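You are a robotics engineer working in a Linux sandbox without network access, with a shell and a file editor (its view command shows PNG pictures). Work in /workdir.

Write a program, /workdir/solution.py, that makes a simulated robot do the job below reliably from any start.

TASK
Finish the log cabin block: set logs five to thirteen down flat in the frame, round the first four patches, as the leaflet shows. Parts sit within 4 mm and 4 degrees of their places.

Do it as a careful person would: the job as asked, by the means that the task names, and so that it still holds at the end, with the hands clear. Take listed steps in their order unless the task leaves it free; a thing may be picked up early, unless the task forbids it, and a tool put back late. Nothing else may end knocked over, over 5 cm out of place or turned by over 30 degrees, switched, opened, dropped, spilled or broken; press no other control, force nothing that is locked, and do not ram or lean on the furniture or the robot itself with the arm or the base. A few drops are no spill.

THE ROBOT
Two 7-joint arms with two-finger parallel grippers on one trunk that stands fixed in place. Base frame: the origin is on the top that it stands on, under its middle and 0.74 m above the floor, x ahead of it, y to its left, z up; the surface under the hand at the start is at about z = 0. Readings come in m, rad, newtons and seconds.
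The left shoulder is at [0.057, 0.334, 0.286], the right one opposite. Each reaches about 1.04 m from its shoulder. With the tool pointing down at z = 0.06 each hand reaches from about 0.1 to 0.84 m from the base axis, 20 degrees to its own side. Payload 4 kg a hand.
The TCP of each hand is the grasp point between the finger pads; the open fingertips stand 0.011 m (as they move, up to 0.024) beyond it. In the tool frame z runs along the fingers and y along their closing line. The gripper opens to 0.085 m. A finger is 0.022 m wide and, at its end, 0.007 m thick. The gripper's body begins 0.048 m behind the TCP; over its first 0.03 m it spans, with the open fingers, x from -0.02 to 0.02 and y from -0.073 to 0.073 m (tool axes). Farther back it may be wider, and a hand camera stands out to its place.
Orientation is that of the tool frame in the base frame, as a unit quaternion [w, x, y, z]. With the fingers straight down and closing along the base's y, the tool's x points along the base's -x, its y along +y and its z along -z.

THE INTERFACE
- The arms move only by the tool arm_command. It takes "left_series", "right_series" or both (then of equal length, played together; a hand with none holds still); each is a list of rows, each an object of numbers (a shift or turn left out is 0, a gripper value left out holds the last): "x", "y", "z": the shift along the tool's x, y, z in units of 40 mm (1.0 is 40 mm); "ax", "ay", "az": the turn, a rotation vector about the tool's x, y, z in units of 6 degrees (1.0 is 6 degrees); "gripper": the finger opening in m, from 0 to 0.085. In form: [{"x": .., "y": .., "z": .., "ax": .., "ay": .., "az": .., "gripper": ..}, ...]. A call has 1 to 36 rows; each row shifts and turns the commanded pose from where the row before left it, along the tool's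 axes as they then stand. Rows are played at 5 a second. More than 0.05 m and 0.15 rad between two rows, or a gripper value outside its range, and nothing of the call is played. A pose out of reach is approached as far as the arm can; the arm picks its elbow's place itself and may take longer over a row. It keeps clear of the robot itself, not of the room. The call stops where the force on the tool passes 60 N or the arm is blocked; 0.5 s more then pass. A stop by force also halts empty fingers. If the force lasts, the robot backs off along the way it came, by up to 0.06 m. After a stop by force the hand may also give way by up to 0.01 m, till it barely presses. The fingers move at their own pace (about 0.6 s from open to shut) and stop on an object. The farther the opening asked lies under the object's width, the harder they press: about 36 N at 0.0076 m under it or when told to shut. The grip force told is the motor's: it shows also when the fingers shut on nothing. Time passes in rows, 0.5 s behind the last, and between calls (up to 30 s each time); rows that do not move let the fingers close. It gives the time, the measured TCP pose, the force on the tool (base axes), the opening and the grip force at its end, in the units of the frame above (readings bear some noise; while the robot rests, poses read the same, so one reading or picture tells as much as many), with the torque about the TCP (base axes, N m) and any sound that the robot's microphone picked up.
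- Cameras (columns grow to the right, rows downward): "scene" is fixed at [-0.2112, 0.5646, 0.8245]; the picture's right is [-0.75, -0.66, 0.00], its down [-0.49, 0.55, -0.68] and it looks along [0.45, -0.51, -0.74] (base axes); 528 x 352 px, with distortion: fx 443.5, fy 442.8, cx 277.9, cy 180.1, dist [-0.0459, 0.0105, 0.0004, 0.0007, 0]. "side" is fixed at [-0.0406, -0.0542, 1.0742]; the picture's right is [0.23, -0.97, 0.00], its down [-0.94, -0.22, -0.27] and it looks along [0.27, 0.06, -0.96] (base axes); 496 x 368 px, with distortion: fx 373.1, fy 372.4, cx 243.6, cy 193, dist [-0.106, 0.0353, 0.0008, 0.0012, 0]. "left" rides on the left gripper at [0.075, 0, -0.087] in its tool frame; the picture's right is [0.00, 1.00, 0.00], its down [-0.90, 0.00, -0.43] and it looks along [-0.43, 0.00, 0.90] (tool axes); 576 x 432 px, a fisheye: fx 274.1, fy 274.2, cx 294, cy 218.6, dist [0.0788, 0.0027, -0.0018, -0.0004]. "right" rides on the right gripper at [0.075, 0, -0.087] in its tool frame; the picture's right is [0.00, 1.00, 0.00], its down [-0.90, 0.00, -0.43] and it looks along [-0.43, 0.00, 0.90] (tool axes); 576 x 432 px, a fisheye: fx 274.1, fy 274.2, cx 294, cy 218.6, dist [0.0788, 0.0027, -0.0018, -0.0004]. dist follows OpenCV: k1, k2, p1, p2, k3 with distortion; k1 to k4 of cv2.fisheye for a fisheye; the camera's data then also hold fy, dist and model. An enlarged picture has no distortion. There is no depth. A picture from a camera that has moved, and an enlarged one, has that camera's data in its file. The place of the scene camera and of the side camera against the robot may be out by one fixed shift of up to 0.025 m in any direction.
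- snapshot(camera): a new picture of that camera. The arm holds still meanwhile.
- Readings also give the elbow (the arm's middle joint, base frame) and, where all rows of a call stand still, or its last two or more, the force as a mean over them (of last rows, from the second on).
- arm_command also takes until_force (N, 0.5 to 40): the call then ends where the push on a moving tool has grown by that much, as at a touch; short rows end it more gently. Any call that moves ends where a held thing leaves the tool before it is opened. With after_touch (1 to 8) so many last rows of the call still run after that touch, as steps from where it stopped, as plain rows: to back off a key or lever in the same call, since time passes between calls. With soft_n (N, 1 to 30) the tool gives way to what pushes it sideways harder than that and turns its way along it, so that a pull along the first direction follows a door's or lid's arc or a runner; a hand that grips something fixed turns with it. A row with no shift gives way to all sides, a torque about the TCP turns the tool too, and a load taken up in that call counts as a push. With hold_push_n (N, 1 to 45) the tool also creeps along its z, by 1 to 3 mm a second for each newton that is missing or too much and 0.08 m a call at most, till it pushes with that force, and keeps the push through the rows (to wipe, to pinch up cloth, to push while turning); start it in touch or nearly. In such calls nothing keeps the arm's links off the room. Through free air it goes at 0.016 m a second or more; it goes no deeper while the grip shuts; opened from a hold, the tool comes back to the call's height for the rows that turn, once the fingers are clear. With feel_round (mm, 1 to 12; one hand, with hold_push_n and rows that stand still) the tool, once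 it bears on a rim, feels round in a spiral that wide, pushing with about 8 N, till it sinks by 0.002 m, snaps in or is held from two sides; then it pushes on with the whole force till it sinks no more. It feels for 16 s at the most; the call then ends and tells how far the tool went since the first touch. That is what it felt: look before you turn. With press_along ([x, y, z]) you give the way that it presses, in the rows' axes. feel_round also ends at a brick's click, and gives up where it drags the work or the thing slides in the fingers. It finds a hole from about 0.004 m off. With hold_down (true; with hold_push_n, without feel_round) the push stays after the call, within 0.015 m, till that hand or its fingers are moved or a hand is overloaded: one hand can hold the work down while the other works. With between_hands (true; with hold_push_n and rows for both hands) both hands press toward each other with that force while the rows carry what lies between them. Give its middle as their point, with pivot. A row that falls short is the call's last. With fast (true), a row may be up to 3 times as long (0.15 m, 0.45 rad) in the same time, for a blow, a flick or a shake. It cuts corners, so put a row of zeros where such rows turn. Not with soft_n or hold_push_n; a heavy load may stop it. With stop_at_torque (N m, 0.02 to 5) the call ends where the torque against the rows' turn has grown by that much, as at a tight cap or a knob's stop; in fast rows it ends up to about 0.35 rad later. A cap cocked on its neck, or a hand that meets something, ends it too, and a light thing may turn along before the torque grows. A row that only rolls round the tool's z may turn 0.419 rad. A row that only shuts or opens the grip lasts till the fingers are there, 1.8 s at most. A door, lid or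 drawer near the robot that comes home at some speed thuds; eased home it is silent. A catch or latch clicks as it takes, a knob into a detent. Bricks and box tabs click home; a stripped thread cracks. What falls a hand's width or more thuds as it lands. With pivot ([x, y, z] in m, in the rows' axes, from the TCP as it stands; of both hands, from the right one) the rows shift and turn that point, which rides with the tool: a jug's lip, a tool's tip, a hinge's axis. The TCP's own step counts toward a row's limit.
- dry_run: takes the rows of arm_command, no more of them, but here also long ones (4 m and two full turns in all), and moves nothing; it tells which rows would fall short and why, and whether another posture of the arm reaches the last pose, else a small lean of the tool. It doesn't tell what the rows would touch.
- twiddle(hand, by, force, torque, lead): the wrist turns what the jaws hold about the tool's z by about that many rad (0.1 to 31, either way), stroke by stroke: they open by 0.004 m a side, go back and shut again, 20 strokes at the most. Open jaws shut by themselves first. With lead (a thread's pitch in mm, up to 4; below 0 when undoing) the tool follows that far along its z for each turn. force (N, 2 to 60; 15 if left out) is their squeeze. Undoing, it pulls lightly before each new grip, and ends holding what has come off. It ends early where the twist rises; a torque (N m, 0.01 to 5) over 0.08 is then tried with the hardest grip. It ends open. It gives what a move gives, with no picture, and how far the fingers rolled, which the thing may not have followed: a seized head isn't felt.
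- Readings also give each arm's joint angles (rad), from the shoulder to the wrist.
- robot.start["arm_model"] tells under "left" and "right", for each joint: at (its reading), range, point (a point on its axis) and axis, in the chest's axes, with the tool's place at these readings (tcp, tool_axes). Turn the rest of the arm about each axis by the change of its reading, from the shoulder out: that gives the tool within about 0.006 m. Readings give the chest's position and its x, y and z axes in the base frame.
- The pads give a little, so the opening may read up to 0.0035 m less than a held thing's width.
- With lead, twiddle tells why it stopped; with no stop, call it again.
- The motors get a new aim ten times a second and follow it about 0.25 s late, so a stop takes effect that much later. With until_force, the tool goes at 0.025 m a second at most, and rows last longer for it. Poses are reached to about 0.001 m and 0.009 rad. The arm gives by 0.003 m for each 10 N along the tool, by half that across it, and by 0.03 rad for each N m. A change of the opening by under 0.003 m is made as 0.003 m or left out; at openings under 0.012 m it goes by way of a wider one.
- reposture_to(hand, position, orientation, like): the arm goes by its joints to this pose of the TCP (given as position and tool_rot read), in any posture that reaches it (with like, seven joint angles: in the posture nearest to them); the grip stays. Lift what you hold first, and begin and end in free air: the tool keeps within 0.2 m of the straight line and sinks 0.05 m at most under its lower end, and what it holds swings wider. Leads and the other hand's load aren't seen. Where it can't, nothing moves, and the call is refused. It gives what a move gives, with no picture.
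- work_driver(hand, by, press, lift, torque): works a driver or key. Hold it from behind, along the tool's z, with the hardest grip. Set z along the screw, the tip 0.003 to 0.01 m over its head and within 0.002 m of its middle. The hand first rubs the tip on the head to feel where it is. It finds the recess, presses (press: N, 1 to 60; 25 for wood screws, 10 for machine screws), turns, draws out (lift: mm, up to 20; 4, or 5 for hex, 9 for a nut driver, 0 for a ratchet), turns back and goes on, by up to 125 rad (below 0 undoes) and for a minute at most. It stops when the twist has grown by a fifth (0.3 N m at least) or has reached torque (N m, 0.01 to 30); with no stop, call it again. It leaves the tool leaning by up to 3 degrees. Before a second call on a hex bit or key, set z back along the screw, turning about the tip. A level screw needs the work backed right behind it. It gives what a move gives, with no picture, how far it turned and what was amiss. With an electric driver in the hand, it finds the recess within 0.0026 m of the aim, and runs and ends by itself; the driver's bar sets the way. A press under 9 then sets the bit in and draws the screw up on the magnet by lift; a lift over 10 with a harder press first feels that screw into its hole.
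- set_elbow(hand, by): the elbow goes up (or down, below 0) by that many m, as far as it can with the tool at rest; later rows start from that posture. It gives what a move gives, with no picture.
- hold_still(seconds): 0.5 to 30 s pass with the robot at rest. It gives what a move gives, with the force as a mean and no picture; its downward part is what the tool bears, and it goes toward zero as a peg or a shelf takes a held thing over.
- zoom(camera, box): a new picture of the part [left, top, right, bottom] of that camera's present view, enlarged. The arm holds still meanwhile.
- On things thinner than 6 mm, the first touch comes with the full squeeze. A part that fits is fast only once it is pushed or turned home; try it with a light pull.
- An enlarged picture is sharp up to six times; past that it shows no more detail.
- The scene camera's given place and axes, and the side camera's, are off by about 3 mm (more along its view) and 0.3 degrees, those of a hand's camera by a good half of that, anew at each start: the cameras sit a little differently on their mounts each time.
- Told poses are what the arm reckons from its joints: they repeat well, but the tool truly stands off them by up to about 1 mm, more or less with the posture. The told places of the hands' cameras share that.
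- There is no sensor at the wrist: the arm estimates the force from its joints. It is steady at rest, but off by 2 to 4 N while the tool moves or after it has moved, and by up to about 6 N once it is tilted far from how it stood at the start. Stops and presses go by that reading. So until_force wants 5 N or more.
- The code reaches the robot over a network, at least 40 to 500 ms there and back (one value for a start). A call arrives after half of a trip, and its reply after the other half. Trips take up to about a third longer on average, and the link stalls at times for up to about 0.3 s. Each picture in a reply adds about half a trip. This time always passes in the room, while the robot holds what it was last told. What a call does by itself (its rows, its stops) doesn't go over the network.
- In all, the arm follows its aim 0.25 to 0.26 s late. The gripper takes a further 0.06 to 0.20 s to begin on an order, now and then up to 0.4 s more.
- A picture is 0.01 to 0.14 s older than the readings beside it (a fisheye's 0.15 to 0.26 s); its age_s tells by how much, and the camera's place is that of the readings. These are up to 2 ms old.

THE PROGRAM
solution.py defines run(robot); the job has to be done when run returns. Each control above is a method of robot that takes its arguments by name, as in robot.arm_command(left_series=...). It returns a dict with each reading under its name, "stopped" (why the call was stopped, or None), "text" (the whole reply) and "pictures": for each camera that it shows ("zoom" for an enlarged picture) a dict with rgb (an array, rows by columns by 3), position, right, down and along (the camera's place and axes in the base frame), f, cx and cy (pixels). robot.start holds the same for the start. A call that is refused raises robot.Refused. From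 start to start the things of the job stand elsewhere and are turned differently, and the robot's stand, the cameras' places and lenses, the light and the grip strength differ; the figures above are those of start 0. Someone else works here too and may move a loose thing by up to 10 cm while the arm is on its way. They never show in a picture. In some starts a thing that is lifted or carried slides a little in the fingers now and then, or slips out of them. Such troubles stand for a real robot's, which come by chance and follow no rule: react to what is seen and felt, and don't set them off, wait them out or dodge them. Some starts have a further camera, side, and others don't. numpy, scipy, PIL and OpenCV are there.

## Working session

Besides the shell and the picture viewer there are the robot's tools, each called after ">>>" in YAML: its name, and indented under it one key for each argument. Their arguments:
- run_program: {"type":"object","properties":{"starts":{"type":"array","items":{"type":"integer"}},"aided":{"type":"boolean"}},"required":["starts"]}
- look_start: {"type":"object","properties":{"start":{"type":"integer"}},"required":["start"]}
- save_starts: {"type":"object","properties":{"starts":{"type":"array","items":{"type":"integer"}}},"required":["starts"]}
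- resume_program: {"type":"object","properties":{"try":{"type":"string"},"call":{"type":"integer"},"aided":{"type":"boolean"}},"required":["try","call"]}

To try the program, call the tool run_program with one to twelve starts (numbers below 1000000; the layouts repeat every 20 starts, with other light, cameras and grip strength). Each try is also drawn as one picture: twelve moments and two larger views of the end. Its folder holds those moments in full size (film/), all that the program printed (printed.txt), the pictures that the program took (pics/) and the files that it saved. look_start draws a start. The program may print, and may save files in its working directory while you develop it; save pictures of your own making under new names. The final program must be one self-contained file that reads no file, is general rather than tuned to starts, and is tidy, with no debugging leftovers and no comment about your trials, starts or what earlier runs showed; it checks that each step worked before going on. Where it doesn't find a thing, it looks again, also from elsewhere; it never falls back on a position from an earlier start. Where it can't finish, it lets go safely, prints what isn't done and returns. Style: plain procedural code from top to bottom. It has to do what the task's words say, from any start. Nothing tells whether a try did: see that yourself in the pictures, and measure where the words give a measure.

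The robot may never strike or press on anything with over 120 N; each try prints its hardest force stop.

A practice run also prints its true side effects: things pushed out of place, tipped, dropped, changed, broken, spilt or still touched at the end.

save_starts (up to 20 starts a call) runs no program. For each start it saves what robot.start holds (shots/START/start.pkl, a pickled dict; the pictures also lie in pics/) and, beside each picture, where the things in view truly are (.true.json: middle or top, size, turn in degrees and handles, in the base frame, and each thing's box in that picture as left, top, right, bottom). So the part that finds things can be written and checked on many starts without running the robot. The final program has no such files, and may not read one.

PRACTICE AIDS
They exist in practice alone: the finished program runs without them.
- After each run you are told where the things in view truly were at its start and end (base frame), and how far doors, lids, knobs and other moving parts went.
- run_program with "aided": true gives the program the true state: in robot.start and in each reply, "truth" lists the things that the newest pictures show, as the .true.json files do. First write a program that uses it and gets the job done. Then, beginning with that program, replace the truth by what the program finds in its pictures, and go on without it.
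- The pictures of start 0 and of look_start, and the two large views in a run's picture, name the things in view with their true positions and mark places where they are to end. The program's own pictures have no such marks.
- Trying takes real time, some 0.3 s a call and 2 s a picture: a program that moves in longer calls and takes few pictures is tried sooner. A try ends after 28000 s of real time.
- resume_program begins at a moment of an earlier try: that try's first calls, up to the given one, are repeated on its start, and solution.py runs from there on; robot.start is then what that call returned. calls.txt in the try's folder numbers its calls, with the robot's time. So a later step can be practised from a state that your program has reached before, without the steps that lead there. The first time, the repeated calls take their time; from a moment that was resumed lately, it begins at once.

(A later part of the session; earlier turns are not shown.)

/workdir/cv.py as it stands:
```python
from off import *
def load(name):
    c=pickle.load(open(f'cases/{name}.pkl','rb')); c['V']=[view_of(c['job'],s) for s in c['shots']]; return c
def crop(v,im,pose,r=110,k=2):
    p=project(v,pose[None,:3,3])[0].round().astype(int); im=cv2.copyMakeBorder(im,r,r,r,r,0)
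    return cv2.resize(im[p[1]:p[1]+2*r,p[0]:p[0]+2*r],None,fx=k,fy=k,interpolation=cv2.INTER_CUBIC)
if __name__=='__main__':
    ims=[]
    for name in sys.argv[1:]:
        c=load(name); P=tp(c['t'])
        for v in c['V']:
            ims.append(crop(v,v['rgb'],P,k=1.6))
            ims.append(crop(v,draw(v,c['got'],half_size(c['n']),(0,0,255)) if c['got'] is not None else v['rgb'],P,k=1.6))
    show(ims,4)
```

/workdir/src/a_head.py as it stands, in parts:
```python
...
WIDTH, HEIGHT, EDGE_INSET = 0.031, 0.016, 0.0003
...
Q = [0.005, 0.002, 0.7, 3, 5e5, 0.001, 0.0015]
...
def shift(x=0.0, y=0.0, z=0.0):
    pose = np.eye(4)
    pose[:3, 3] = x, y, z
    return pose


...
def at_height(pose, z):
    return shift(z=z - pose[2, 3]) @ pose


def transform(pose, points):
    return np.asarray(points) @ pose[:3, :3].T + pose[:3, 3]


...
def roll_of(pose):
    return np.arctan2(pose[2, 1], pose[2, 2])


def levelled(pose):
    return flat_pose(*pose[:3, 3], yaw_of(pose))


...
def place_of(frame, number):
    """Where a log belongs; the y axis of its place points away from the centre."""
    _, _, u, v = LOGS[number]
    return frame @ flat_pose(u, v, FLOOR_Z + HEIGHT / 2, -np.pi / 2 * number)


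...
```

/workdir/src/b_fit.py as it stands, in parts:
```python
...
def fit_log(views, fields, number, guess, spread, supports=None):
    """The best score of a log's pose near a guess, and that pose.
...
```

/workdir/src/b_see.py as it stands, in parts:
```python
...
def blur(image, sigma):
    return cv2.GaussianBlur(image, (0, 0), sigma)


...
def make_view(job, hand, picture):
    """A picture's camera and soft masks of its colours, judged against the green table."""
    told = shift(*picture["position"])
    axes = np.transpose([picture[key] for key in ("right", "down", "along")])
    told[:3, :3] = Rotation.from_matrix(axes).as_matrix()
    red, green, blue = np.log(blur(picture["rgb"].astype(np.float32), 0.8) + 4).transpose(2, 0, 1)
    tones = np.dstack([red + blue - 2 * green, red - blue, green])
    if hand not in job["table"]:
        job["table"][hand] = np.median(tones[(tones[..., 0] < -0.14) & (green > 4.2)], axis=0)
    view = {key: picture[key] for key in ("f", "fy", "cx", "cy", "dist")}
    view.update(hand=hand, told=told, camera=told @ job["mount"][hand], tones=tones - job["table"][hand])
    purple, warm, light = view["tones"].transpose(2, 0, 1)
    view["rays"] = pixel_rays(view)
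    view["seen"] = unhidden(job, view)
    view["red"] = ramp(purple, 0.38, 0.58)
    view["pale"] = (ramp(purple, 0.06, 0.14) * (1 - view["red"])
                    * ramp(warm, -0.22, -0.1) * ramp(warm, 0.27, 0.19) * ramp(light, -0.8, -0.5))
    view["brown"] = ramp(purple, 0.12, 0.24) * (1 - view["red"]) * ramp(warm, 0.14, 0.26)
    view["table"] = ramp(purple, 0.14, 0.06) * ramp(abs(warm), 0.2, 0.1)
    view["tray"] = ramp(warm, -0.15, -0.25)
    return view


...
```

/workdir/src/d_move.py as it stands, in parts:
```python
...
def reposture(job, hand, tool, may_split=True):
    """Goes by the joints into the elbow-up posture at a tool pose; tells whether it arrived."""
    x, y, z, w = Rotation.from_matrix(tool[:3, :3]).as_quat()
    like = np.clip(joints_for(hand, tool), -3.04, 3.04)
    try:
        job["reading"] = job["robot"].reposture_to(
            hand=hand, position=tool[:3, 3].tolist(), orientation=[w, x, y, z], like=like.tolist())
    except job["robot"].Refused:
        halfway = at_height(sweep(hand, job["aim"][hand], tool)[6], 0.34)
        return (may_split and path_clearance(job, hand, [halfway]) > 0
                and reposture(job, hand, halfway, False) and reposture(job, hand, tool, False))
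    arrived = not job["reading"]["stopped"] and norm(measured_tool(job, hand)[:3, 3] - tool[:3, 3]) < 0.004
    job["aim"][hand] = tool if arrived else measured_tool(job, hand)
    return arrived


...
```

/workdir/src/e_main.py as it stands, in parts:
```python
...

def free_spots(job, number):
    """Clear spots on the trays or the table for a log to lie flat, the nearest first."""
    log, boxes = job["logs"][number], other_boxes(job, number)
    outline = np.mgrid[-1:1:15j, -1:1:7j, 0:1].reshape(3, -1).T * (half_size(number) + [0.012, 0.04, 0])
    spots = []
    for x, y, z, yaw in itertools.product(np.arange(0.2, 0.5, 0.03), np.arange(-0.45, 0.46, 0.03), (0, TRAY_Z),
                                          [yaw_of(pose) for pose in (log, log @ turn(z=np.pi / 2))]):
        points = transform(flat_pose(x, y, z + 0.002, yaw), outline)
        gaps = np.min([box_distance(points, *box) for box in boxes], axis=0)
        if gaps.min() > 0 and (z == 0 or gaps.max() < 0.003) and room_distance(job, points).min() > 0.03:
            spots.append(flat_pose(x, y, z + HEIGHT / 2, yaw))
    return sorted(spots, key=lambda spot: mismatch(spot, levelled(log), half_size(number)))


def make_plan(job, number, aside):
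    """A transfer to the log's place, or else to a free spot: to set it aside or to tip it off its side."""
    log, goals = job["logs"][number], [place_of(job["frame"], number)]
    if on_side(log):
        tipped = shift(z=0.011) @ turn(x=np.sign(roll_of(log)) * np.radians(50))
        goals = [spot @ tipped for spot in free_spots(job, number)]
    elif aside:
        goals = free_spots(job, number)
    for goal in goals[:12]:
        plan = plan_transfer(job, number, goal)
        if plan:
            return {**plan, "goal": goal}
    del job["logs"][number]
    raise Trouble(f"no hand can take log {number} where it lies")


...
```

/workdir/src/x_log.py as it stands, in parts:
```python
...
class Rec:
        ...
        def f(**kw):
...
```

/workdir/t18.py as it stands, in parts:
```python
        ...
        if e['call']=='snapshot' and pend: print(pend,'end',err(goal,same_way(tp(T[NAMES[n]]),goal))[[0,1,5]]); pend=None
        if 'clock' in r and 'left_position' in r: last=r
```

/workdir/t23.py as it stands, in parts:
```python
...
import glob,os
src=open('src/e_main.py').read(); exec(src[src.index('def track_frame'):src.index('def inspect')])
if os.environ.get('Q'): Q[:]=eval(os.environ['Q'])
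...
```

```bash
cd /workdir && cat > t27.py <<'E'
from cv import *
import collections,os
R=sorted(sum((pickle.load(open(f'res{i}.pkl','rb')) for i in(0,1)),[]),key=lambda r:r['name'])
R=[r for r in R if r['tilt']==0 and abs(r['P'][2,3]-0.026)<0.001 and norm(place_of(r['frame'],r['n'])[:2,3]-r['P'][:2,3])<0.012][int(sys.argv[1])::2]
base=outline_fields; SET=eval(sys.argv[2]); out=collections.defaultdict(list); Q0=list(Q)
for r in R:
    c=load(r['name']); job=c['job']; job['frame']=r['frame']; n=r['n']; V=c['V']; F=[base(job,v,n) for v in V]
    P=shift(*(r['frame'][:3,3]-r['Ft'][:3,3]))@r['P']; cam=transform(inv(P),V[0]['camera'][:3,3])
    for s in SET:
        Q[:]=Q0; Q[3]=s[1]; Q[2]=s[3]; EDGE_INSET=s[2]*1e-3
        G=[(f[0],blur(f[1],s[0]) if s[0] else f[1],f[2]) for f in F]
        p=fit_log(V,G,n,at_height(levelled(r['fits'][0][1]),0.026),np.array([.002,.002,0,0,0,.02]))[1]; D=inv(P)@p
        out[s].append([n,D[0,3]*1e3*np.sign(cam[0]),D[1,3]*1e3,cam[0]*1e3])
pickle.dump(dict(out),open(f'sc{sys.argv[1]}.pkl','wb'))
E
cat > sc.sh <<'E'
export OMP_NUM_THREADS=1 OPENBLAS_NUM_THREADS=1
python3 t27.py 0 "$1" & python3 t27.py 1 "$1"; wait
python3 - <<'P'
import pickle,numpy as np
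np.set_printoptions(precision=1,suppress=True,linewidth=170)
a,b=[pickle.load(open(f'sc{i}.pkl','rb')) for i in(0,1)]
for s in a:
    E=np.array(a[s]+b[s]); print(s,len(E),'rms %.2f %.2f max %.1f %.1f'%(*np.sqrt((E[:,1:3]**2).mean(0)),*abs(E[:,1:3]).max(0)),'bias by log',np.array([E[E[:,0]==n,1].mean() for n in range(5,14)]))
P
E
sh sc.sh "[(0,3,.3,.7),(0.8,3,.3,.7),(1.3,3,.3,.7),(0,1,.3,.7),(0.8,1,.3,.7),(0.8,3,0,.7),(0.8,3,.6,.7),(0,3,.6,.7),(0,3,0,.7),(0,3,-.3,.7),(0.8,8,.3,.7)]"
```

```text
(0, 3, 0.3, 0.7) 81 rms 0.86 0.70 max 2.8 2.1 bias by log [ 0.9  0.1  0.3  0.5  0.2 -0.1 -0.2  0.5  1. ]
(0.8, 3, 0.3, 0.7) 81 rms 0.81 0.72 max 2.7 1.9 bias by log [ 0.8  0.1  0.2  0.5  0.2 -0.1 -0.3  0.6  0.9]
(1.3, 3, 0.3, 0.7) 81 rms 0.79 0.76 max 2.6 2.0 bias by log [ 0.7  0.2  0.2  0.4  0.2  0.1 -0.3  0.6  0.8]
(0, 1, 0.3, 0.7) 81 rms 0.79 0.82 max 2.7 3.7 bias by log [ 0.6  0.1  0.2  0.4  0.2 -0.1 -0.3  0.6  0.9]
(0.8, 1, 0.3, 0.7) 81 rms 0.77 0.82 max 2.6 3.5 bias by log [ 0.6  0.1  0.1  0.3  0.2 -0.  -0.4  0.6  0.9]
(0.8, 3, 0, 0.7) 81 rms 0.81 0.72 max 2.7 1.9 bias by log [ 0.8  0.1  0.2  0.5  0.2 -0.1 -0.3  0.6  0.9]
(0.8, 3, 0.6, 0.7) 81 rms 0.81 0.72 max 2.7 1.9 bias by log [ 0.8  0.1  0.2  0.5  0.2 -0.1 -0.3  0.6  0.9]
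(0, 3, 0.6, 0.7) 81 rms 0.86 0.70 max 2.8 2.1 bias by log [ 0.9  0.1  0.3  0.5  0.2 -0.1 -0.2  0.5  1. ]
(0, 3, 0, 0.7) 81 rms 0.86 0.70 max 2.8 2.1 bias by log [ 0.9  0.1  0.3  0.5  0.2 -0.1 -0.2  0.5  1. ]
(0, 3, -0.3, 0.7) 81 rms 0.86 0.70 max 2.8 2.1 bias by log [ 0.9  0.1  0.3  0.5  0.2 -0.1 -0.2  0.5  1. ]
(0.8, 8, 0.3, 0.7) 81 rms 0.90 0.78 max 2.9 2.0 bias by log [ 1.   0.2  0.3  0.6  0.2 -0.1 -0.2  0.5  1. ]
```

```bash
cd /workdir && cat > t28.py <<'E'
from cv import *
np.set_printoptions(precision=1)
L=[e for e in pickle.load(open('runs/013_start49/log.pkl','rb')) if e['call']!='spy']
for i in range(370,384):
    e=L[i-1]; r=e['reply']
    if 'left_position' in r: print(i,e['tag'],e['call'],{k:(v if not isinstance(v,list) else len(v)) for k,v in e['kw'].items() if k not in('orientation','like','position')},np.array(r['left_position'])*1e3,r['left_width'],r['left_force'],str(r['stopped'])[:40])
src=open('src/e_main.py').read(); exec(src[src.index('def free_spots'):src.index('def make_plan')],vars(sys.modules['off'])); import off
c=load('013_42_023'); job=c['job']; job['logs'][5]=c['got']; t0=time.time(); S=off.free_spots(job,5); print(len(S),time.time()-t0,[ (s[:3,3]*1e3).round() for s in S[:5]],job['trays'][0][:2,3],len(job['trays']))
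print(np.degrees(roll_of(c['got'])))
E
python3 t28.py
```

```text
371 8 rise<go_to<slide arm_command {'left_series': 5} [260.4 144.7 299.8] 0.0851 [0.8, 0.8, -1.6] None
372 8 go_to<slide reposture_to {'hand': 'left'} [265.1 189.2 299.8] 0.0851 [1.3, 0.8, 0.1] None
373 8 go_to<slide arm_command {'left_series': 5} [265.8 189.1 143.2] 0.0851 [1.5, 1.5, 0.4] None
374 8 slide arm_command {'left_series': 1} [265.7 189.3 143.1] 0.0604 [1.5, 1.5, -0.1] None
375 8 slide arm_command {'left_series': 6, 'until_force': 12} [265.9 188.9  57.3] 0.0604 [0.7, 1.3, -0.9] None
376 8 slide arm_command {'left_series': 9, 'until_force': 5} [265.6 188.9  52.7] 0.0604 [0.9, 0.9, 0.1] stopped in row 5 (left hand): the force 
377 8 slide arm_command {'left_series': 4, 'hold_push_n': 7} [266.5 187.4  52.6] 0.0612 [2.2, 1.7, 5.3] None
378 8 let_go<slide arm_command {'left_series': 4} [266.5 187.3 142.8] 0.0608 [1.7, 1.9, -1.5] None
379 8 inspect<slide arm_command {'left_series': 1} [266.3 187.5 142.4] 0.0851 [1.3, 2.3, -1.4] None
380 8 inspect<slide arm_command {'left_series': 2} [311.5 184.3 142.4] 0.0851 [0.7, 1.5, -1.4] None
381 8 inspect<slide hold_still {'seconds': 0.5} [311.2 184.5 142.4] 0.0851 [0.5, 1.5, -1.4] None
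383 8 inspect<slide arm_command {'left_series': 4} [221.2 190.8 142.4] 0.0851 [0.5, 2.2, 0.0] None
0 1.3404042720794678 [] [0.3 0.3] 2
90.0
```

```bash
cd /workdir && wc -l src/*.py && cat src/a_head.py src/b_see.py
```

```text
  174 src/a_head.py
  101 src/b_find.py
  236 src/b_fit.py
  119 src/b_see.py
  212 src/c_plan.py
  102 src/d_move.py
  393 src/e_main.py
  117 src/x_aided1.py
   26 src/x_drop.py
   24 src/x_exp.py
    4 src/x_job.py
   35 src/x_log.py
 1543 total
"""Finish the log cabin block: lay logs five to thirteen in the frame, in order.

Poses are 4 x 4 matrices in the base frame; lengths are in m and angles in rad.
A log's axes: x along it, z up, origin at its middle. The frame's axes: x toward
places 5, 9 and 13, y toward places 8 and 12, origin on the table under its middle.
"""
import itertools

import cv2
import numpy as np
from numpy.linalg import inv, norm
from scipy.optimize import least_squares
from scipy.spatial.transform import Rotation

# The block. Each log has its colour, its length and the middle of its place.
LOGS = {
    5: ("red", 0.1009, 0.0349, 0.0),
    6: ("pale", 0.1009, 0.0, -0.0667),
    7: ("pale", 0.1326, -0.0667, -0.0159),
    8: ("red", 0.1326, -0.0159, 0.0667),
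    9: ("red", 0.1644, 0.0667, 0.0),
    10: ("pale", 0.1644, 0.0, -0.0984),
    11: ("pale", 0.1961, -0.0984, -0.0159),
    12: ("red", 0.1961, -0.0159, 0.0984),
    13: ("red", 0.2279, 0.0984, 0.0),
}
WIDTH, HEIGHT, EDGE_INSET = 0.031, 0.016, 0.0003
FLOOR_Z, RIM_Z, TOP_Z = 0.018, 0.026, 0.034
SEAM, OUTER_LINE, BORDER, RIM_INNER, RIM_OUTER = 0.019, 0.0825, 0.114, 0.1153, 0.1313
TRAY_HALF, TRAY_WALL, TRAY_Z, TRAY_RIM_Z = (0.13, 0.155), 0.006, 0.008, 0.011
LEAFLET_WIDTH, LEAFLET_DEPTH, LEAFLET_HEIGHT = 0.42, 0.193, 0.265

# The robot. The hand is modelled by spheres (x, y, z, radius) in the tool frame.
SIDES = {"left": 1, "right": -1}
SHOULDERS = {hand: np.array([0.06, 0.33 * side, 0.2858]) for hand, side in SIDES.items()}
UPPER_ARM, FOREARM, WRIST = 0.4207, 0.3144, 0.3095
JOINT_LOW = np.array([-2.9, -2.1, -2.9, 0.35, -2.8, -1.95, -np.pi])
JOINT_HIGH = np.array([2.9, 2.1, 2.9, 2.49, 2.8, 1.95, np.pi])
FINGER_WIDTH, FINGER_THICKNESS = 0.022, 0.007
HAND_SPHERES = np.array([
    [0, 0.022, 0.012, 0.012], [0, -0.022, 0.012, 0.012],
    [0, 0.035, -0.02, 0.018], [0, -0.035, -0.02, 0.018],
    [0, 0.05, -0.06, 0.022], [0, -0.05, -0.06, 0.022],
    [0.08, 0, -0.09, 0.035], [0.055, 0, -0.16, 0.04],
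    [0, 0, -0.1, 0.045], [0, 0, -0.17, 0.046], [0, 0, -0.24, 0.048], [0, 0, -WRIST, 0.055]])
CAMERA_MOUNT = np.array([[0, -0.9014, -0.4329, 0.075], [1, 0, 0, 0], [0, -0.4329, 0.9014, -0.087], [0, 0, 0, 1]])
WIDE_OPEN, CARRY_Z = 0.085, 0.062

Q = [0.005, 0.002, 0.7, 3, 5e5, 0.001, 0.0015]
# Maps of the table as seen from above.
CELL = 0.003
MAP = np.stack(np.meshgrid(np.arange(-0.1, 0.85, CELL), np.arange(-0.8, 0.7, CELL), indexing="ij"), axis=-1)
CORNERS = np.array(list(itertools.product((-1, 1), repeat=3)))


class Trouble(Exception):
    """A step did not work; the message says what was seen or felt."""


# ---------------------------------------------------------------- geometry

def shift(x=0.0, y=0.0, z=0.0):
    pose = np.eye(4)
    pose[:3, 3] = x, y, z
    return pose


def turn(x=0.0, y=0.0, z=0.0):
    """The pose that turns by a rotation vector."""
    pose = np.eye(4)
    pose[:3, :3] = cv2.Rodrigues(np.array([x, y, z], float))[0]
    return pose


def moved(pose, step):
    """A pose shifted and turned in its own axes by six numbers."""
    return pose @ shift(*step[:3]) @ turn(*step[3:])


def flat_pose(x, y, z, yaw):
    return shift(x, y, z) @ turn(z=yaw)


def hand_down(x, y, z, yaw):
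    """A tool pose with the fingers straight down and the camera on the side of yaw."""
    return flat_pose(x, y, z, yaw) @ turn(x=np.pi)


def at_height(pose, z):
    return shift(z=z - pose[2, 3]) @ pose


def transform(pose, points):
    return np.asarray(points) @ pose[:3, :3].T + pose[:3, 3]


def yaw_of(pose):
    return np.arctan2(pose[1, 0], pose[0, 0])


def roll_of(pose):
    return np.arctan2(pose[2, 1], pose[2, 2])


def levelled(pose):
    return flat_pose(*pose[:3, 3], yaw_of(pose))


def rotation_vector(pose):
    return Rotation.from_matrix(pose[:3, :3]).as_rotvec()


def wrap(angle, period=2 * np.pi):
    return (angle + period / 2) % period - period / 2


def fingertip(opening):
    """How far the fingertips stand beyond the TCP."""
    return 0.0237 - 0.0127 * (opening / 0.085) ** 3


def half_size(number):
    return np.array([LOGS[number][1], WIDTH, HEIGHT]) / 2


def place_of(frame, number):
    """Where a log belongs; the y axis of its place points away from the centre."""
    _, _, u, v = LOGS[number]
    return frame @ flat_pose(u, v, FLOOR_Z + HEIGHT / 2, -np.pi / 2 * number)


def same_way(log, like):
    """A log's pose, turned end for end and over where that brings its axes nearer to another's."""
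    turned = [log @ np.diag([x, y, x * y, 1]) for x in (1, -1) for y in (1, -1)]
    return max(turned, key=lambda pose: np.trace(inv(like) @ pose))


def mismatch(a, b, half):
    """How far a box's corners move at most from one pose to another."""
    return norm(transform(a, CORNERS * half) - transform(b, CORNERS * half), axis=1).max()


def box_distance(points, pose, half):
    """The distance of points from a box, negative inside it."""
    beyond = np.abs(transform(inv(pose), points)) - half
    return norm(np.maximum(beyond, 0), axis=-1) + np.minimum(beyond.max(axis=-1), 0)


def walled_boxes(pose, half_x, half_y, wall, floor_z, rim_z):
    """The floor and the four walls of a frame or tray."""
    boxes = [(pose @ shift(z=floor_z / 2), np.array([half_x, half_y, floor_z / 2]))]
    for side in (-1, 1):
        boxes += [(pose @ shift(side * (half_x - wall / 2), 0, rim_z / 2), np.array([wall / 2, half_y, rim_z / 2])),
                  (pose @ shift(0, side * (half_y - wall / 2), rim_z / 2), np.array([half_x, wall / 2, rim_z / 2]))]
    return boxes


def known_logs(job, but):
    logs = {**job["logs"], **{number: place_of(job["frame"], number) for number in job["laid"]}}
    return {number: pose for number, pose in logs.items() if number != but}


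def cloth_boxes(job, but):
    """The first four patches, as one, and all known logs but one."""
    patches = job["frame"] @ shift(-0.0159, 0, FLOOR_Z + HEIGHT / 2), np.array([0.0346, 0.0505, HEIGHT / 2])
    return [patches] + [(pose, half_size(number)) for number, pose in known_logs(job, but).items()]


def other_boxes(job, number):
    """All that a log may lie on or against, apart from the table."""
    boxes = walled_boxes(job["frame"], RIM_OUTER, RIM_OUTER, RIM_OUTER - RIM_INNER, FLOOR_Z, RIM_Z)
    for tray in job["trays"]:
        boxes += walled_boxes(tray, *TRAY_HALF, TRAY_WALL, TRAY_Z, TRAY_RIM_Z)
    return boxes + cloth_boxes(job, number)


# ---------------------------------------------------------------- pictures

def ramp(values, low, high):
    return np.clip((values - low) / (high - low), 0, 1)


def blur(image, sigma):
    return cv2.GaussianBlur(image, (0, 0), sigma)


def grow(mask, pixels):
    return cv2.dilate(mask.astype(np.uint8), np.ones((2 * pixels + 1, 2 * pixels + 1), np.uint8)) > 0


def sample(image, pixels):
    """An image's values at a table of pixels, 0 outside it."""
    return cv2.remap(image, pixels.astype(np.float32), None, cv2.INTER_LINEAR)


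def project(view, points, camera=None):
    """The pixels at which a fisheye view shows points."""
    x, y, z = np.moveaxis(transform(inv(view["camera"] if camera is None else camera), points), -1, 0)
    radius = np.sqrt(x * x + y * y) + 1e-9
    angle = np.minimum(np.arctan2(radius, z), 1.6)
    scale = angle * np.polyval([*view["dist"][::-1], 1], angle * angle) / radius
    return np.stack([view["f"] * x * scale + view["cx"], view["fy"] * y * scale + view["cy"]], axis=-1)


def box_edges(half, spacing):
    """Short pieces of a box's edges: their middles, their extents and the normals of their two faces."""
    pieces = []
    for axis, sign_a, sign_b in itertools.product(range(3), (-1, 1), (-1, 1)):
        face_a, face_b = sign_a * np.eye(3)[axis - 2], sign_b * np.eye(3)[axis - 1]
        count = int(2 * half[axis] / spacing) + 1
        extent = np.cross(face_a, face_b) * 2 * half[axis] / count
        pieces += [((face_a + face_b) * half + (index - (count - 1) / 2) * extent, extent, face_a, face_b)
                   for index in range(count)]
    return np.array(pieces).transpose(1, 0, 2)


def pixel_rays(view):
    """The direction in the base frame in which each pixel of a fisheye view looks."""
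    rows, columns = np.indices(view["tones"].shape[:2])
    x, y = (columns - view["cx"]) / view["f"], (rows - view["cy"]) / view["fy"]
    radius, angles = np.hypot(x, y) + 1e-9, np.linspace(0, 1.6, 200)
    angle = np.interp(radius, angles * np.polyval([*view["dist"][::-1], 1], angles * angles), angles)
    return np.dstack([x, y, radius / np.tan(angle)]) @ view["camera"][:3, :3].T


def heights_seen(view, boxes):
    """For each pixel, the height at which it first meets one of the boxes; -1 where it meets none."""
    heights, eye = np.full(view["tones"].shape[:2], -1, np.float32), view["camera"][:3, 3]
    for pose, half in boxes:
        grid = np.mgrid[-1:1:9j, -1:1:9j, -1:1:2j].reshape(3, -1).T
        outline = np.maximum(project(view, transform(pose, grid * half)), 2).astype(int)
        (left, top), (right, bottom) = outline.min(axis=0) - 2, outline.max(axis=0) + 3
        rays = view["rays"][top:bottom, left:right]
        local = np.tensordot(pose[:3, :3], rays, (0, 2)) + 1e-12
        walls = [(side * half - transform(inv(pose), eye))[:, None, None] / local for side in (-1, 1)]
        enter, leave = np.minimum(*walls).max(axis=0), np.maximum(*walls).min(axis=0)
        met = np.where((0 < enter) & (enter < leave), eye[2] + enter * rays[..., 2], -1)
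        heights[top:bottom, left:right] = np.maximum(heights[top:bottom, left:right], met)
    return heights


def covered_by(view, boxes):
    return heights_seen(view, boxes) > -1


def unhidden(job, view):
    """The part of a view that is inside the lens's circle and not behind the gripper or an arm."""
    tool, opening = job["aim"][view["hand"]], job["reading"][view["hand"] + "_width"]
    gripper = [(tool @ shift(z=-0.085), np.array([0.02, 0.073, 0.022]))]
    for side in (-1, 1):
        tip = tool @ shift(0, side * opening / 2, fingertip(opening))
        gripper += [(tip @ shift(0, side * 0.0045, -0.019), np.array([0.012, 0.0055, 0.02])),
                    (tip @ shift(0, side * 0.014, -0.075), np.array([0.018, 0.016, 0.024])),
                    (tip @ shift(0, side * 0.03, -0.078) @ turn(x=side * 0.75), np.array([0.016, 0.014, 0.04]))]
    hidden = covered_by(view, gripper).astype(np.uint8)
    for hand, shoulder in SHOULDERS.items():
        joints = [shoulder * [1, 1, 0], shoulder, job["reading"][hand + "_elbow"], wrist_of(job["aim"][hand])]
        if hand != view["hand"]:
            joints.append(job["aim"][hand][:3, 3])
        points = np.vstack([np.linspace(start, end, 12) for start, end in zip(joints, joints[1:])])
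        for point, pixel in zip(transform(inv(view["camera"]), points), project(view, points)):
            if point[2] > 0.08:
                cv2.circle(hidden, tuple(pixel.astype(int).tolist()), int(0.052 * view["f"] / norm(point)), 1, -1)
    rows, columns = np.indices(hidden.shape)
    return (hidden == 0) & (np.hypot(columns - view["cx"], rows - view["cy"]) < 1.13 * view["f"])


def make_view(job, hand, picture):
    """A picture's camera and soft masks of its colours, judged against the green table."""
    told = shift(*picture["position"])
    axes = np.transpose([picture[key] for key in ("right", "down", "along")])
    told[:3, :3] = Rotation.from_matrix(axes).as_matrix()
    red, green, blue = np.log(blur(picture["rgb"].astype(np.float32), 0.8) + 4).transpose(2, 0, 1)
    tones = np.dstack([red + blue - 2 * green, red - blue, green])
    if hand not in job["table"]:
        job["table"][hand] = np.median(tones[(tones[..., 0] < -0.14) & (green > 4.2)], axis=0)
    view = {key: picture[key] for key in ("f", "fy", "cx", "cy", "dist")}
    view.update(hand=hand, told=told, camera=told @ job["mount"][hand], tones=tones - job["table"][hand])
    purple, warm, light = view["tones"].transpose(2, 0, 1)
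    view["rays"] = pixel_rays(view)
    view["seen"] = unhidden(job, view)
    view["red"] = ramp(purple, 0.38, 0.58)
    view["pale"] = (ramp(purple, 0.06, 0.14) * (1 - view["red"])
                    * ramp(warm, -0.22, -0.1) * ramp(warm, 0.27, 0.19) * ramp(light, -0.8, -0.5))
    view["brown"] = ramp(purple, 0.12, 0.24) * (1 - view["red"]) * ramp(warm, 0.14, 0.26)
    view["table"] = ramp(purple, 0.14, 0.06) * ramp(abs(warm), 0.2, 0.1)
    view["tray"] = ramp(warm, -0.15, -0.25)
    return view


def look(job, hand):
    job["reading"] = job["robot"].hold_still(seconds=0.5)
    return make_view(job, hand, job["robot"].snapshot(camera=hand)["pictures"][hand])
```

```bash
cd /workdir && cat src/b_find.py src/b_fit.py
```

```text
# ---------------------------------------------------------------- finding things on the table

def from_above(views, images, z):
    """A map of the plane at height z, each cell from the nearest view that sees it; 0 where none does."""
    cells = np.dstack([MAP, np.full(MAP.shape[:2], z)])
    merged, nearest = np.zeros(MAP.shape[:2], np.float32), np.full(MAP.shape[:2], np.inf)
    for view, image in zip(views, images):
        pixels = project(view, cells)
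        distance = norm(cells - view["camera"][:3, 3], axis=-1)
        better = (sample(view["seen"].astype(np.float32), pixels) > 0.99) & (distance < nearest)
        merged[better], nearest[better] = sample(image, pixels)[better], distance[better]
    return merged


def pattern_scores(layer, rectangles, yaw):
    """For each cell of a map, the weighted means over rectangles (x, y, half x, half y, weight) round it."""
    reach = int(max(np.hypot(abs(x) + half_x, abs(y) + half_y) for x, y, half_x, half_y, _ in rectangles) / CELL) + 1
    along, across = np.tensordot(turn(z=-yaw)[:2, :2], np.mgrid[-reach:reach + 1, -reach:reach + 1] * CELL, 1)
    kernel = 0
    for x, y, half_x, half_y, weight in rectangles:
        inside = ramp(half_x - abs(along - x), -CELL / 2, CELL / 2) * ramp(half_y - abs(across - y), -CELL / 2, CELL / 2)
        kernel = kernel + weight * inside / inside.sum()
    return cv2.filter2D(layer, -1, kernel, borderType=cv2.BORDER_CONSTANT)


def best_match(layer, rectangles, degrees, z=0.0):
    """The best score of a pattern on a map, and its pose."""
    best = -np.inf, None
    for yaw in np.radians(degrees):
        scores = pattern_scores(layer, rectangles, yaw)
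        if scores.max() > best[0]:
            best = scores.max(), flat_pose(*MAP[np.unravel_index(scores.argmax(), scores.shape)], z, yaw)
    return best


def find_frame(views, like):
    """How well the best brown ring fits (1 at most), and its rough pose at the quarter turn nearest to like."""
    layer = from_above(views, [2 * view["brown"] - 1 for view in views], RIM_Z)
    ring = []
    for distance, weight in ((0.105, -1 / 16), (0.1233, 1 / 8), (0.145, -1 / 16)):
        for side in (-1, 1):
            ring += [(side * distance, 0, 0.006, 0.1, weight), (0, side * distance, 0.1, 0.006, weight)]
    return best_match(layer, ring, np.degrees(yaw_of(like)) + np.arange(-44, 45, 2))


def find_trays(views):
    """The poses of the trays, from the outlines of their floors."""
    floors = from_above(views, [view["tray"] for view in views], TRAY_Z) > 0.5
    floors = ~grow(~grow(floors, 9), 9)
    trays = []
    for outline in cv2.findContours(floors.astype(np.uint8), cv2.RETR_EXTERNAL, cv2.CHAIN_APPROX_SIMPLE)[0]:
        corners = cv2.boxPoints(cv2.minAreaRect(outline))[:, ::-1] * CELL + MAP[0, 0]
        short, long = sorted([corners[1] - corners[0], corners[2] - corners[1]], key=norm)
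        if norm([norm(short), norm(long)] - 2 * (np.array(TRAY_HALF) - TRAY_WALL)) < 0.04:
            trays.append(flat_pose(*corners.mean(axis=0), 0, np.arctan2(short[1], short[0])))
    return trays


def find_leaflet(views):
    """The middle of the leaflet's lower edge, x toward its back. None if unseen."""
    layer = from_above(views, [1 - 2 * np.maximum(view["table"], view["tray"]) for view in views], 0)
    half = LEAFLET_WIDTH / 2
    edge = [(0.012, 0, 0.012, half, 0.3), (-0.009, 0, 0.009, half, -0.3)]
    for side in (-1, 1):
        edge += [(0.012, side * (half - 0.015), 0.012, 0.015, 0.1), (0.012, side * (half + 0.015), 0.012, 0.015, -0.1)]
    score, leaflet = best_match(layer * (MAP[..., 0] > 0.35), edge, range(-24, 25, 2))
    return leaflet if score > 0.45 else None


def find_walls(views):
    """The x of the back wall and the y of the right wall, where the table ends."""
    table = MAP[~grow(from_above(views, [view["table"] for view in views], 0) < 0.8, 2)]
    return np.percentile(table[:, 0], 99.9), np.percentile(table[:, 1], 0.1)


def log_evidence(job, view, number):
    """For each pixel, +1 where only a loose log explains its colour, -1 where this log cannot be."""
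    colour = LOGS[number][0]
    alike = [(pose, half_size(other)) for other, pose in known_logs(job, number).items() if LOGS[other][0] == colour]
    if colour == "red":
        alike.append((job["frame"] @ shift(-0.0159, 0.0159, TOP_Z), np.array([0.0346, 0.0346, 0.001])))
    else:
        alike.append((job["frame"] @ shift(z=RIM_Z), np.array([RIM_INNER, RIM_INNER, 0.008])))
    slope = np.arctan2(LEAFLET_HEIGHT, LEAFLET_DEPTH)
    alike.append((job["leaflet"] @ turn(y=-slope) @ shift(0.165), np.array([0.165, LEAFLET_WIDTH / 2, 0.003])))
    evidence = 2 * view[colour] - 1
    evidence = np.where(covered_by(view, cloth_boxes(job, number)), np.maximum(evidence, 0), evidence)
    return np.where(grow(covered_by(view, alike), 1), np.minimum(evidence, 0), evidence) * view["seen"]


def find_log(job, views, number):
    """How well the best bar of a log's colour and length fits (1 at most), and its rough pose."""
    layer = from_above(views, [log_evidence(job, view, number) for view in views], 0.02)
    half = LOGS[number][1] / 2
    bar = [(0, 0, half, 0.009, 0.2)]
    for side in (-1, 1):
        bar += [(side * (half - 0.012), 0, 0.008, 0.009, 0.15), (side * (half + 0.014), 0, 0.008, 0.009, -0.15),
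                (0, side * 0.028, half, 0.005, -0.1)]
    return best_match(layer, bar, range(0, 180, 4), z=0.014)


# ---------------------------------------------------------------- measuring the frame

def frame_marks(eye):
    """Points on the frame's lines and edges that show from an eye in its axes, their outward normals and their kinds.

    Kind 0 is a dark line, printed or between two patches; 1 has the brown rim inside it and 2 outside.
    """
    marks = []
    for quarter in range(4):
        side = turn(z=quarter * np.pi / 2)
        eye_out = eye @ side[:3, 0]
        lines = [(OUTER_LINE, -0.076, 0.076, FLOOR_Z, 0),
                 (BORDER, -0.1, 0.1, FLOOR_Z, 2) if eye_out < RIM_INNER else (RIM_INNER, -0.1, 0.1, RIM_Z, 2)]
        if eye_out < RIM_OUTER:
            lines.append((RIM_OUTER, -0.12, 0.12, RIM_Z, 1))
        if quarter in (1, 2):
            lines.append((SEAM, 0.023, 0.047, TOP_Z - 0.001, 0))
        marks += [(transform(side, [distance, along, z]), side[:3, 0], kind)
                  for distance, first, last, z, kind in lines for along in np.linspace(first, last, 25)]
    return map(np.array, zip(*marks))


def match_marks(view, camera, frame, boxes, reach):
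    """The marks that a view shows within reach pixels of where they are due, with their pixels and normals."""
    eye = transform(inv(frame), camera[:3, 3])
    points, outward, kinds = frame_marks(eye)
    pixels = project(view, transform(frame, points), camera)
    along = project(view, transform(frame, points + 0.001 * np.cross(outward, [0, 0, 1])), camera) - pixels
    normals = along[:, ::-1] * [1, -1] / norm(along, axis=1, keepdims=True)
    offsets = np.arange(-reach - 3, reach + 3.1, 0.25)
    profiles = sample(view["tones"], pixels[:, None] + normals[:, None] * offsets[:, None])
    light, brownness = profiles[..., 2], profiles[..., 0] + profiles[..., 1]
    ridge = np.minimum(light[:, :-24], light[:, 24:]) - light[:, 12:-12]
    steps = [(values[:, 8:-16] - values[:, 16:-8]) / 3 for values in (brownness, np.exp(light))]
    response = np.choose(kinds[:, None], [ridge, *steps])
    peak = response.argmax(axis=1)
    found = pixels + normals * offsets[12 + peak, None]
    due = sample(view["seen"].astype(np.float32), pixels[None])[0] > 0.99
    sight = transform(frame, points[:, None] + (eye - points)[:, None] * np.linspace(0.03, 0.5, 30)[:, None])
    for box in boxes:
        due &= box_distance(sight, *box).min(axis=1) > 0.002
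    good = due & (response.max(axis=1) > 0.05) & (peak > 0) & (peak < response.shape[1] - 1)
    return points[good], found[good], normals[good], points[due]


def fit_frame(views, frame, boxes, mount_spread=1e-6):
    """Fits the frame's marks in views from one hand, and the camera's mount too if it is given room.

    Gives the frame, the change to the mount and the share of marks that agree (the lesser of x and y).
    """
    spread = np.r_[0.02, 0.02, 0.0005, 0.002, 0.002, 0.1, np.full(3, mount_spread), np.full(3, 1.7 * mount_spread)]
    unknowns = np.zeros(12)

    def poses(values):
        return moved(frame, (values * spread)[:6]), moved(np.eye(4), (values * spread)[6:])

    def misses(values):
        pose, mount = poses(values)
        gaps = [np.sum((project(view, transform(pose, points), view["camera"] @ mount) - found) * normals, axis=1)
                for view, (points, found, normals, _) in zip(views, matches) if len(points)]
        gaps = np.concatenate([[], *gaps])
        return np.r_[gaps / (1 + (8 * gaps / reach) ** 2) ** 0.4, 2 * values]

    for reach in (14, 7, 3, 2):
        pose, mount = poses(unknowns)
        matches = [match_marks(view, view["camera"] @ mount, pose, boxes, reach) for view in views]
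        fit = least_squares(misses, unknowns, max_nfev=20)
        unknowns = fit.x
    agree = np.vstack([match[0] for match in matches])[abs(fit.fun[:-12]) < 0.32]
    due = np.vstack([match[3] for match in matches])
    counts = [np.bincount(abs(points[:, :2]).argmax(axis=1), minlength=2) for points in (agree, due)]
    return *poses(unknowns), min(counts[0] / np.maximum(counts[1], 12))


def with_pink_patch_toward_y(view, frame, mount):
    """The frame at the quarter turn at which the patch with the pink leaves lies toward its y."""
    patch = [[x, y, TOP_Z] for x in np.linspace(-0.047, 0.015, 32) for y in np.linspace(0.025, 0.047, 12)]

    def pattern(pose):
        return sample(view["tones"], project(view, transform(pose, [patch]), view["camera"] @ mount))[..., 0].std()

    return max((frame @ turn(z=quarter * np.pi / 2) for quarter in range(4)), key=pattern)


# ---------------------------------------------------------------- measuring a log

def log_edges(number):
    """A log's edges as they show, a little inside its box since they are rounded."""
    return box_edges(half_size(number) - EDGE_INSET, 0.005)


def outline_fields(job, view, number):
    """Three images that score a log's outline in a view.

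    The flow of the first out of an outline is the sum of the colour evidence inside it. The second
    holds the direction and strength of edges, the third the height below which an edge is hidden.
    """
    shape = 640, 768
    spectrum = np.fft.rfft2(log_evidence(job, view, number), shape)
    waves = np.meshgrid(2 * np.pi * np.fft.rfftfreq(shape[1]), 2 * np.pi * np.fft.fftfreq(shape[0]))
    squared = np.maximum(waves[0] ** 2 + waves[1] ** 2, 1e-12)
    flow = [np.fft.irfft2(-1j * wave * spectrum / squared) + spectrum[0, 0].real * place / (2 * place.size)
            for wave, place in zip(waves, np.indices(shape)[::-1])]
    across, down = (cv2.Sobel(view["tones"] * np.float32([0.7, 0.7, 1]), -1, *order) / 8 for order in ((1, 0), (0, 1)))
    tensor = np.dstack([(a * b).sum(axis=-1) for a, b in ((across, across), (across, down), (down, down))])
    strength = blur(tensor[..., 0] + tensor[..., 2], 3) + 0.012 ** 2
    hidden_below = np.where(view["seen"], np.maximum(heights_seen(view, other_boxes(job, number)), 0), 1)
    return np.dstack(flow).astype(np.float32), tensor / strength[..., None], hidden_below.astype(np.float32)


def outline_terms(view, fields, edges, poses):
    """For each pose of a log: the colour evidence inside its outline, its edges' support, and their shown length."""
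    middles, extents, faces_a, faces_b = edges
    axes, origins = poses[:, :3, :3], poses[:, None, :3, 3]
    to_eye = (view["camera"][:3, 3] - origins) @ axes - middles
    facing_a, facing_b = (np.sum(to_eye * faces, axis=-1) / norm(to_eye, axis=-1) for faces in (faces_a, faces_b))
    ends = [(middles + side * extents) @ axes.swapaxes(1, 2) + origins for side in (-0.5, 0.5)]
    start, end = (project(view, points) for points in ends)
    pixels, normal_x, normal_y = (start + end) / 2, (end - start)[..., 1], (start - end)[..., 0]
    flow = sample(fields[0], np.clip(pixels, 0, [767, 639]))
    inside = (flow[..., 0] * normal_x + flow[..., 1] * normal_y) * (1.0 * (facing_b > 0) - (facing_a > 0))
    xx, xy, yy = sample(fields[1], pixels).transpose(2, 0, 1)
    support = np.sqrt(np.maximum(xx * normal_x ** 2 + 2 * xy * normal_x * normal_y + yy * normal_y ** 2, 0))
    shown = ramp(np.maximum(facing_a, facing_b), 0.05, 0.3)
    shown *= ramp(ends[0][..., 2] - 1 + sample(1 - fields[2], pixels), -Q[0], -Q[1])
    length = np.hypot(normal_x, normal_y)
    return inside.sum(axis=1), np.sum(shown * (support - Q[2] * length), axis=1), np.sum(shown * length, axis=1)


def outline_scores(view, fields, edges, poses):
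    colour, support, _ = outline_terms(view, fields, edges, poses)
    return colour + Q[3] * support


def height_map(boxes, centre):
    """The tops of boxes round a point, at a pixel a millimetre."""
    heights = np.zeros((500, 500), np.float32)
    for pose, half in sorted(boxes, key=lambda box: box[0][2, 3] + box[1][2]):
        corners = transform(pose, CORNERS * (half - [Q[6], Q[6], 0]))
        outline = (corners[:, :2] - centre) * 1000 + 250
        cv2.fillConvexPoly(heights, cv2.convexHull(outline.round().astype(np.int32)), corners[:, 2].max())
    return heights


def settle(number, poses, heights, centre):
    """How far each pose of a log must rise to touch a height map, and the gap that it would then tip into."""
    grid = np.mgrid[-1:1:15j, -1:1:13j, -1:1:5j].reshape(3, -1).T
    skin = grid[abs(grid[:, 1:]).max(axis=1) == 1] * (half_size(number) - EDGE_INSET)
    offsets = (skin @ poses[:, :3, :3].swapaxes(1, 2)).astype(np.float32)
    under = sample(heights, (offsets[..., :2] + (poses[:, None, :2, 3] - centre)) * 1000 + 250)
    gaps = offsets[..., 2] - under
    yaws = np.arctan2(poses[:, 1, 0], poses[:, 0, 0])[:, None].astype(np.float32)
    along = (offsets[..., 0] * np.cos(yaws) + offsets[..., 1] * np.sin(yaws)) / (LOGS[number][1] / WIDTH)
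    across = offsets[..., 1] * np.cos(yaws) - offsets[..., 0] * np.sin(yaws)
    halves = [np.min(gaps + (side * lever < 0), axis=1)
              for lever in (along, across, along + across, along - across) for side in (-1, 1)]
    lowest = gaps.min(axis=1)
    return EDGE_INSET - lowest - poses[:, 2, 3], np.max(halves, axis=0) - lowest


def fit_log(views, fields, number, guess, spread, supports=None):
    """The best score of a log's pose near a guess, and that pose.

    Spread holds how far it may be off: along, across, up, and in roll, pitch and yaw.
    With supports, a list of boxes, the log rests on them or on the table.
    """
    edges, level = log_edges(number), levelled(guess)
    heights = height_map(supports or [], guess[:2, 3])
    random = np.random.default_rng(0)

    def tried(steps):
        poses = np.tile(np.eye(4), (len(steps), 1, 1))
        poses[:, :3, 3] = (steps * spread)[:, :3]
        poses[:, :3, :3] = Rotation.from_euler("xyz", (steps * spread)[:, 3:]).as_matrix()
        poses, cost = level @ poses @ inv(level) @ guess, 10 * np.sum(steps ** 2, axis=1)
        if supports:
            rise, gap = settle(number, poses, heights, guess[:2, 3])
            poses[:, 2, 3] += rise + abs(steps[:, 2]) * spread[2]
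            cost += Q[4] * np.clip(gap - Q[5], 0, 0.004)
        return sum(outline_scores(view, field, edges, poses) for view, field in zip(views, fields)) - cost, poses

    count = int(np.clip(spread[0] * spread[1] * 6e6, 300, 3000))
    steps = random.normal(size=(count, 6)) * random.uniform(0.2, 1.2, (count, 1))
    scores = tried(steps)[0]
    for size in np.geomspace(0.3, 0.003, 18):
        best = np.argsort(-scores)[:20]
        a, b, c = steps[random.choice(best, (3, 120))]
        new = a + 0.7 * (b - c) + size * random.normal(size=a.shape) * random.uniform(size=a.shape) ** 2
        steps, scores = np.vstack([steps[best], new]), np.r_[scores[best], tried(new)[0]]
    return scores.max(), tried(steps[[scores.argmax()]])[1][0]


def log_shows(job, views, number, pose):
    """How well the views bear a log's pose out: the share of its colour inside, and the support of its edges."""
    core = pose, half_size(number) - [0.002, 0.002, HEIGHT / 2 - 0.001]
    colours = [view[LOGS[number][0]][covered_by(view, [core]) & view["seen"]] for view in views]
    _, support, length = np.sum([outline_terms(view, outline_fields(job, view, number), log_edges(number), pose[None])
                                 for view in views], axis=0)[:, 0]
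    return np.concatenate([[0], *colours]).mean(), support / max(length, 100)


def views_agree(views, number, pose):
    """How well two views agree on the pattern of a log's upper face if it lies at a pose (1 at most)."""
    up, half = abs(pose[2, :3]).argmax(), half_size(number)
    face = np.insert(np.mgrid[-0.95:0.95:120j, -0.75:0.75:16j].transpose(1, 2, 0), up, np.sign(pose[2, up]), axis=-1)
    patterns, clear = [], True
    for view in views:
        pixels = project(view, transform(pose, face * half))
        patch = sample(view["tones"], pixels)
        patterns.append(patch - blur(patch, 2.5))
        clear &= sample(grow(~view["seen"], 6).astype(np.float32), pixels) == 0
    first, second = patterns[0][clear], patterns[-1][clear]
    return np.sum(first * second) / (norm(first) * norm(second) + 1e-6)


def resting_fits(job, views, number, guess, reach):
    fields = [outline_fields(job, view, number) for view in views]
    level, supports = levelled(guess), other_boxes(job, number)
    flat = np.array([reach, reach, 0, 0, 0, 12 * reach])
    leaning = flat + [0, 0, 0.001, 0.2, 0.07, 0]
    return [fit_log(views, fields, number, level @ turn(x=roll), spread, supports)
            for roll, spread in ((0, flat), (np.pi / 2, flat), (0, leaning), (-0.65, leaning), (0.65, leaning))]


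def resting_pose(job, views, number, guess, reach):
    """The pose of a log that lies within about reach of a guess: flat, on its side or leaning. None if unseen."""
    fits = resting_fits(job, views, number, guess, reach)
    pose = fits[np.argmax(np.array([score for score, _ in fits]) - [0, 100, 400, 400, 400])][1]
    return same_way(pose, levelled(guess)) if log_is_there(job, views, number, pose) else None


def log_is_there(job, views, number, pose):
    colour, support = log_shows(job, views, number, pose)
    return colour > 0.75 and support > 0.12
```

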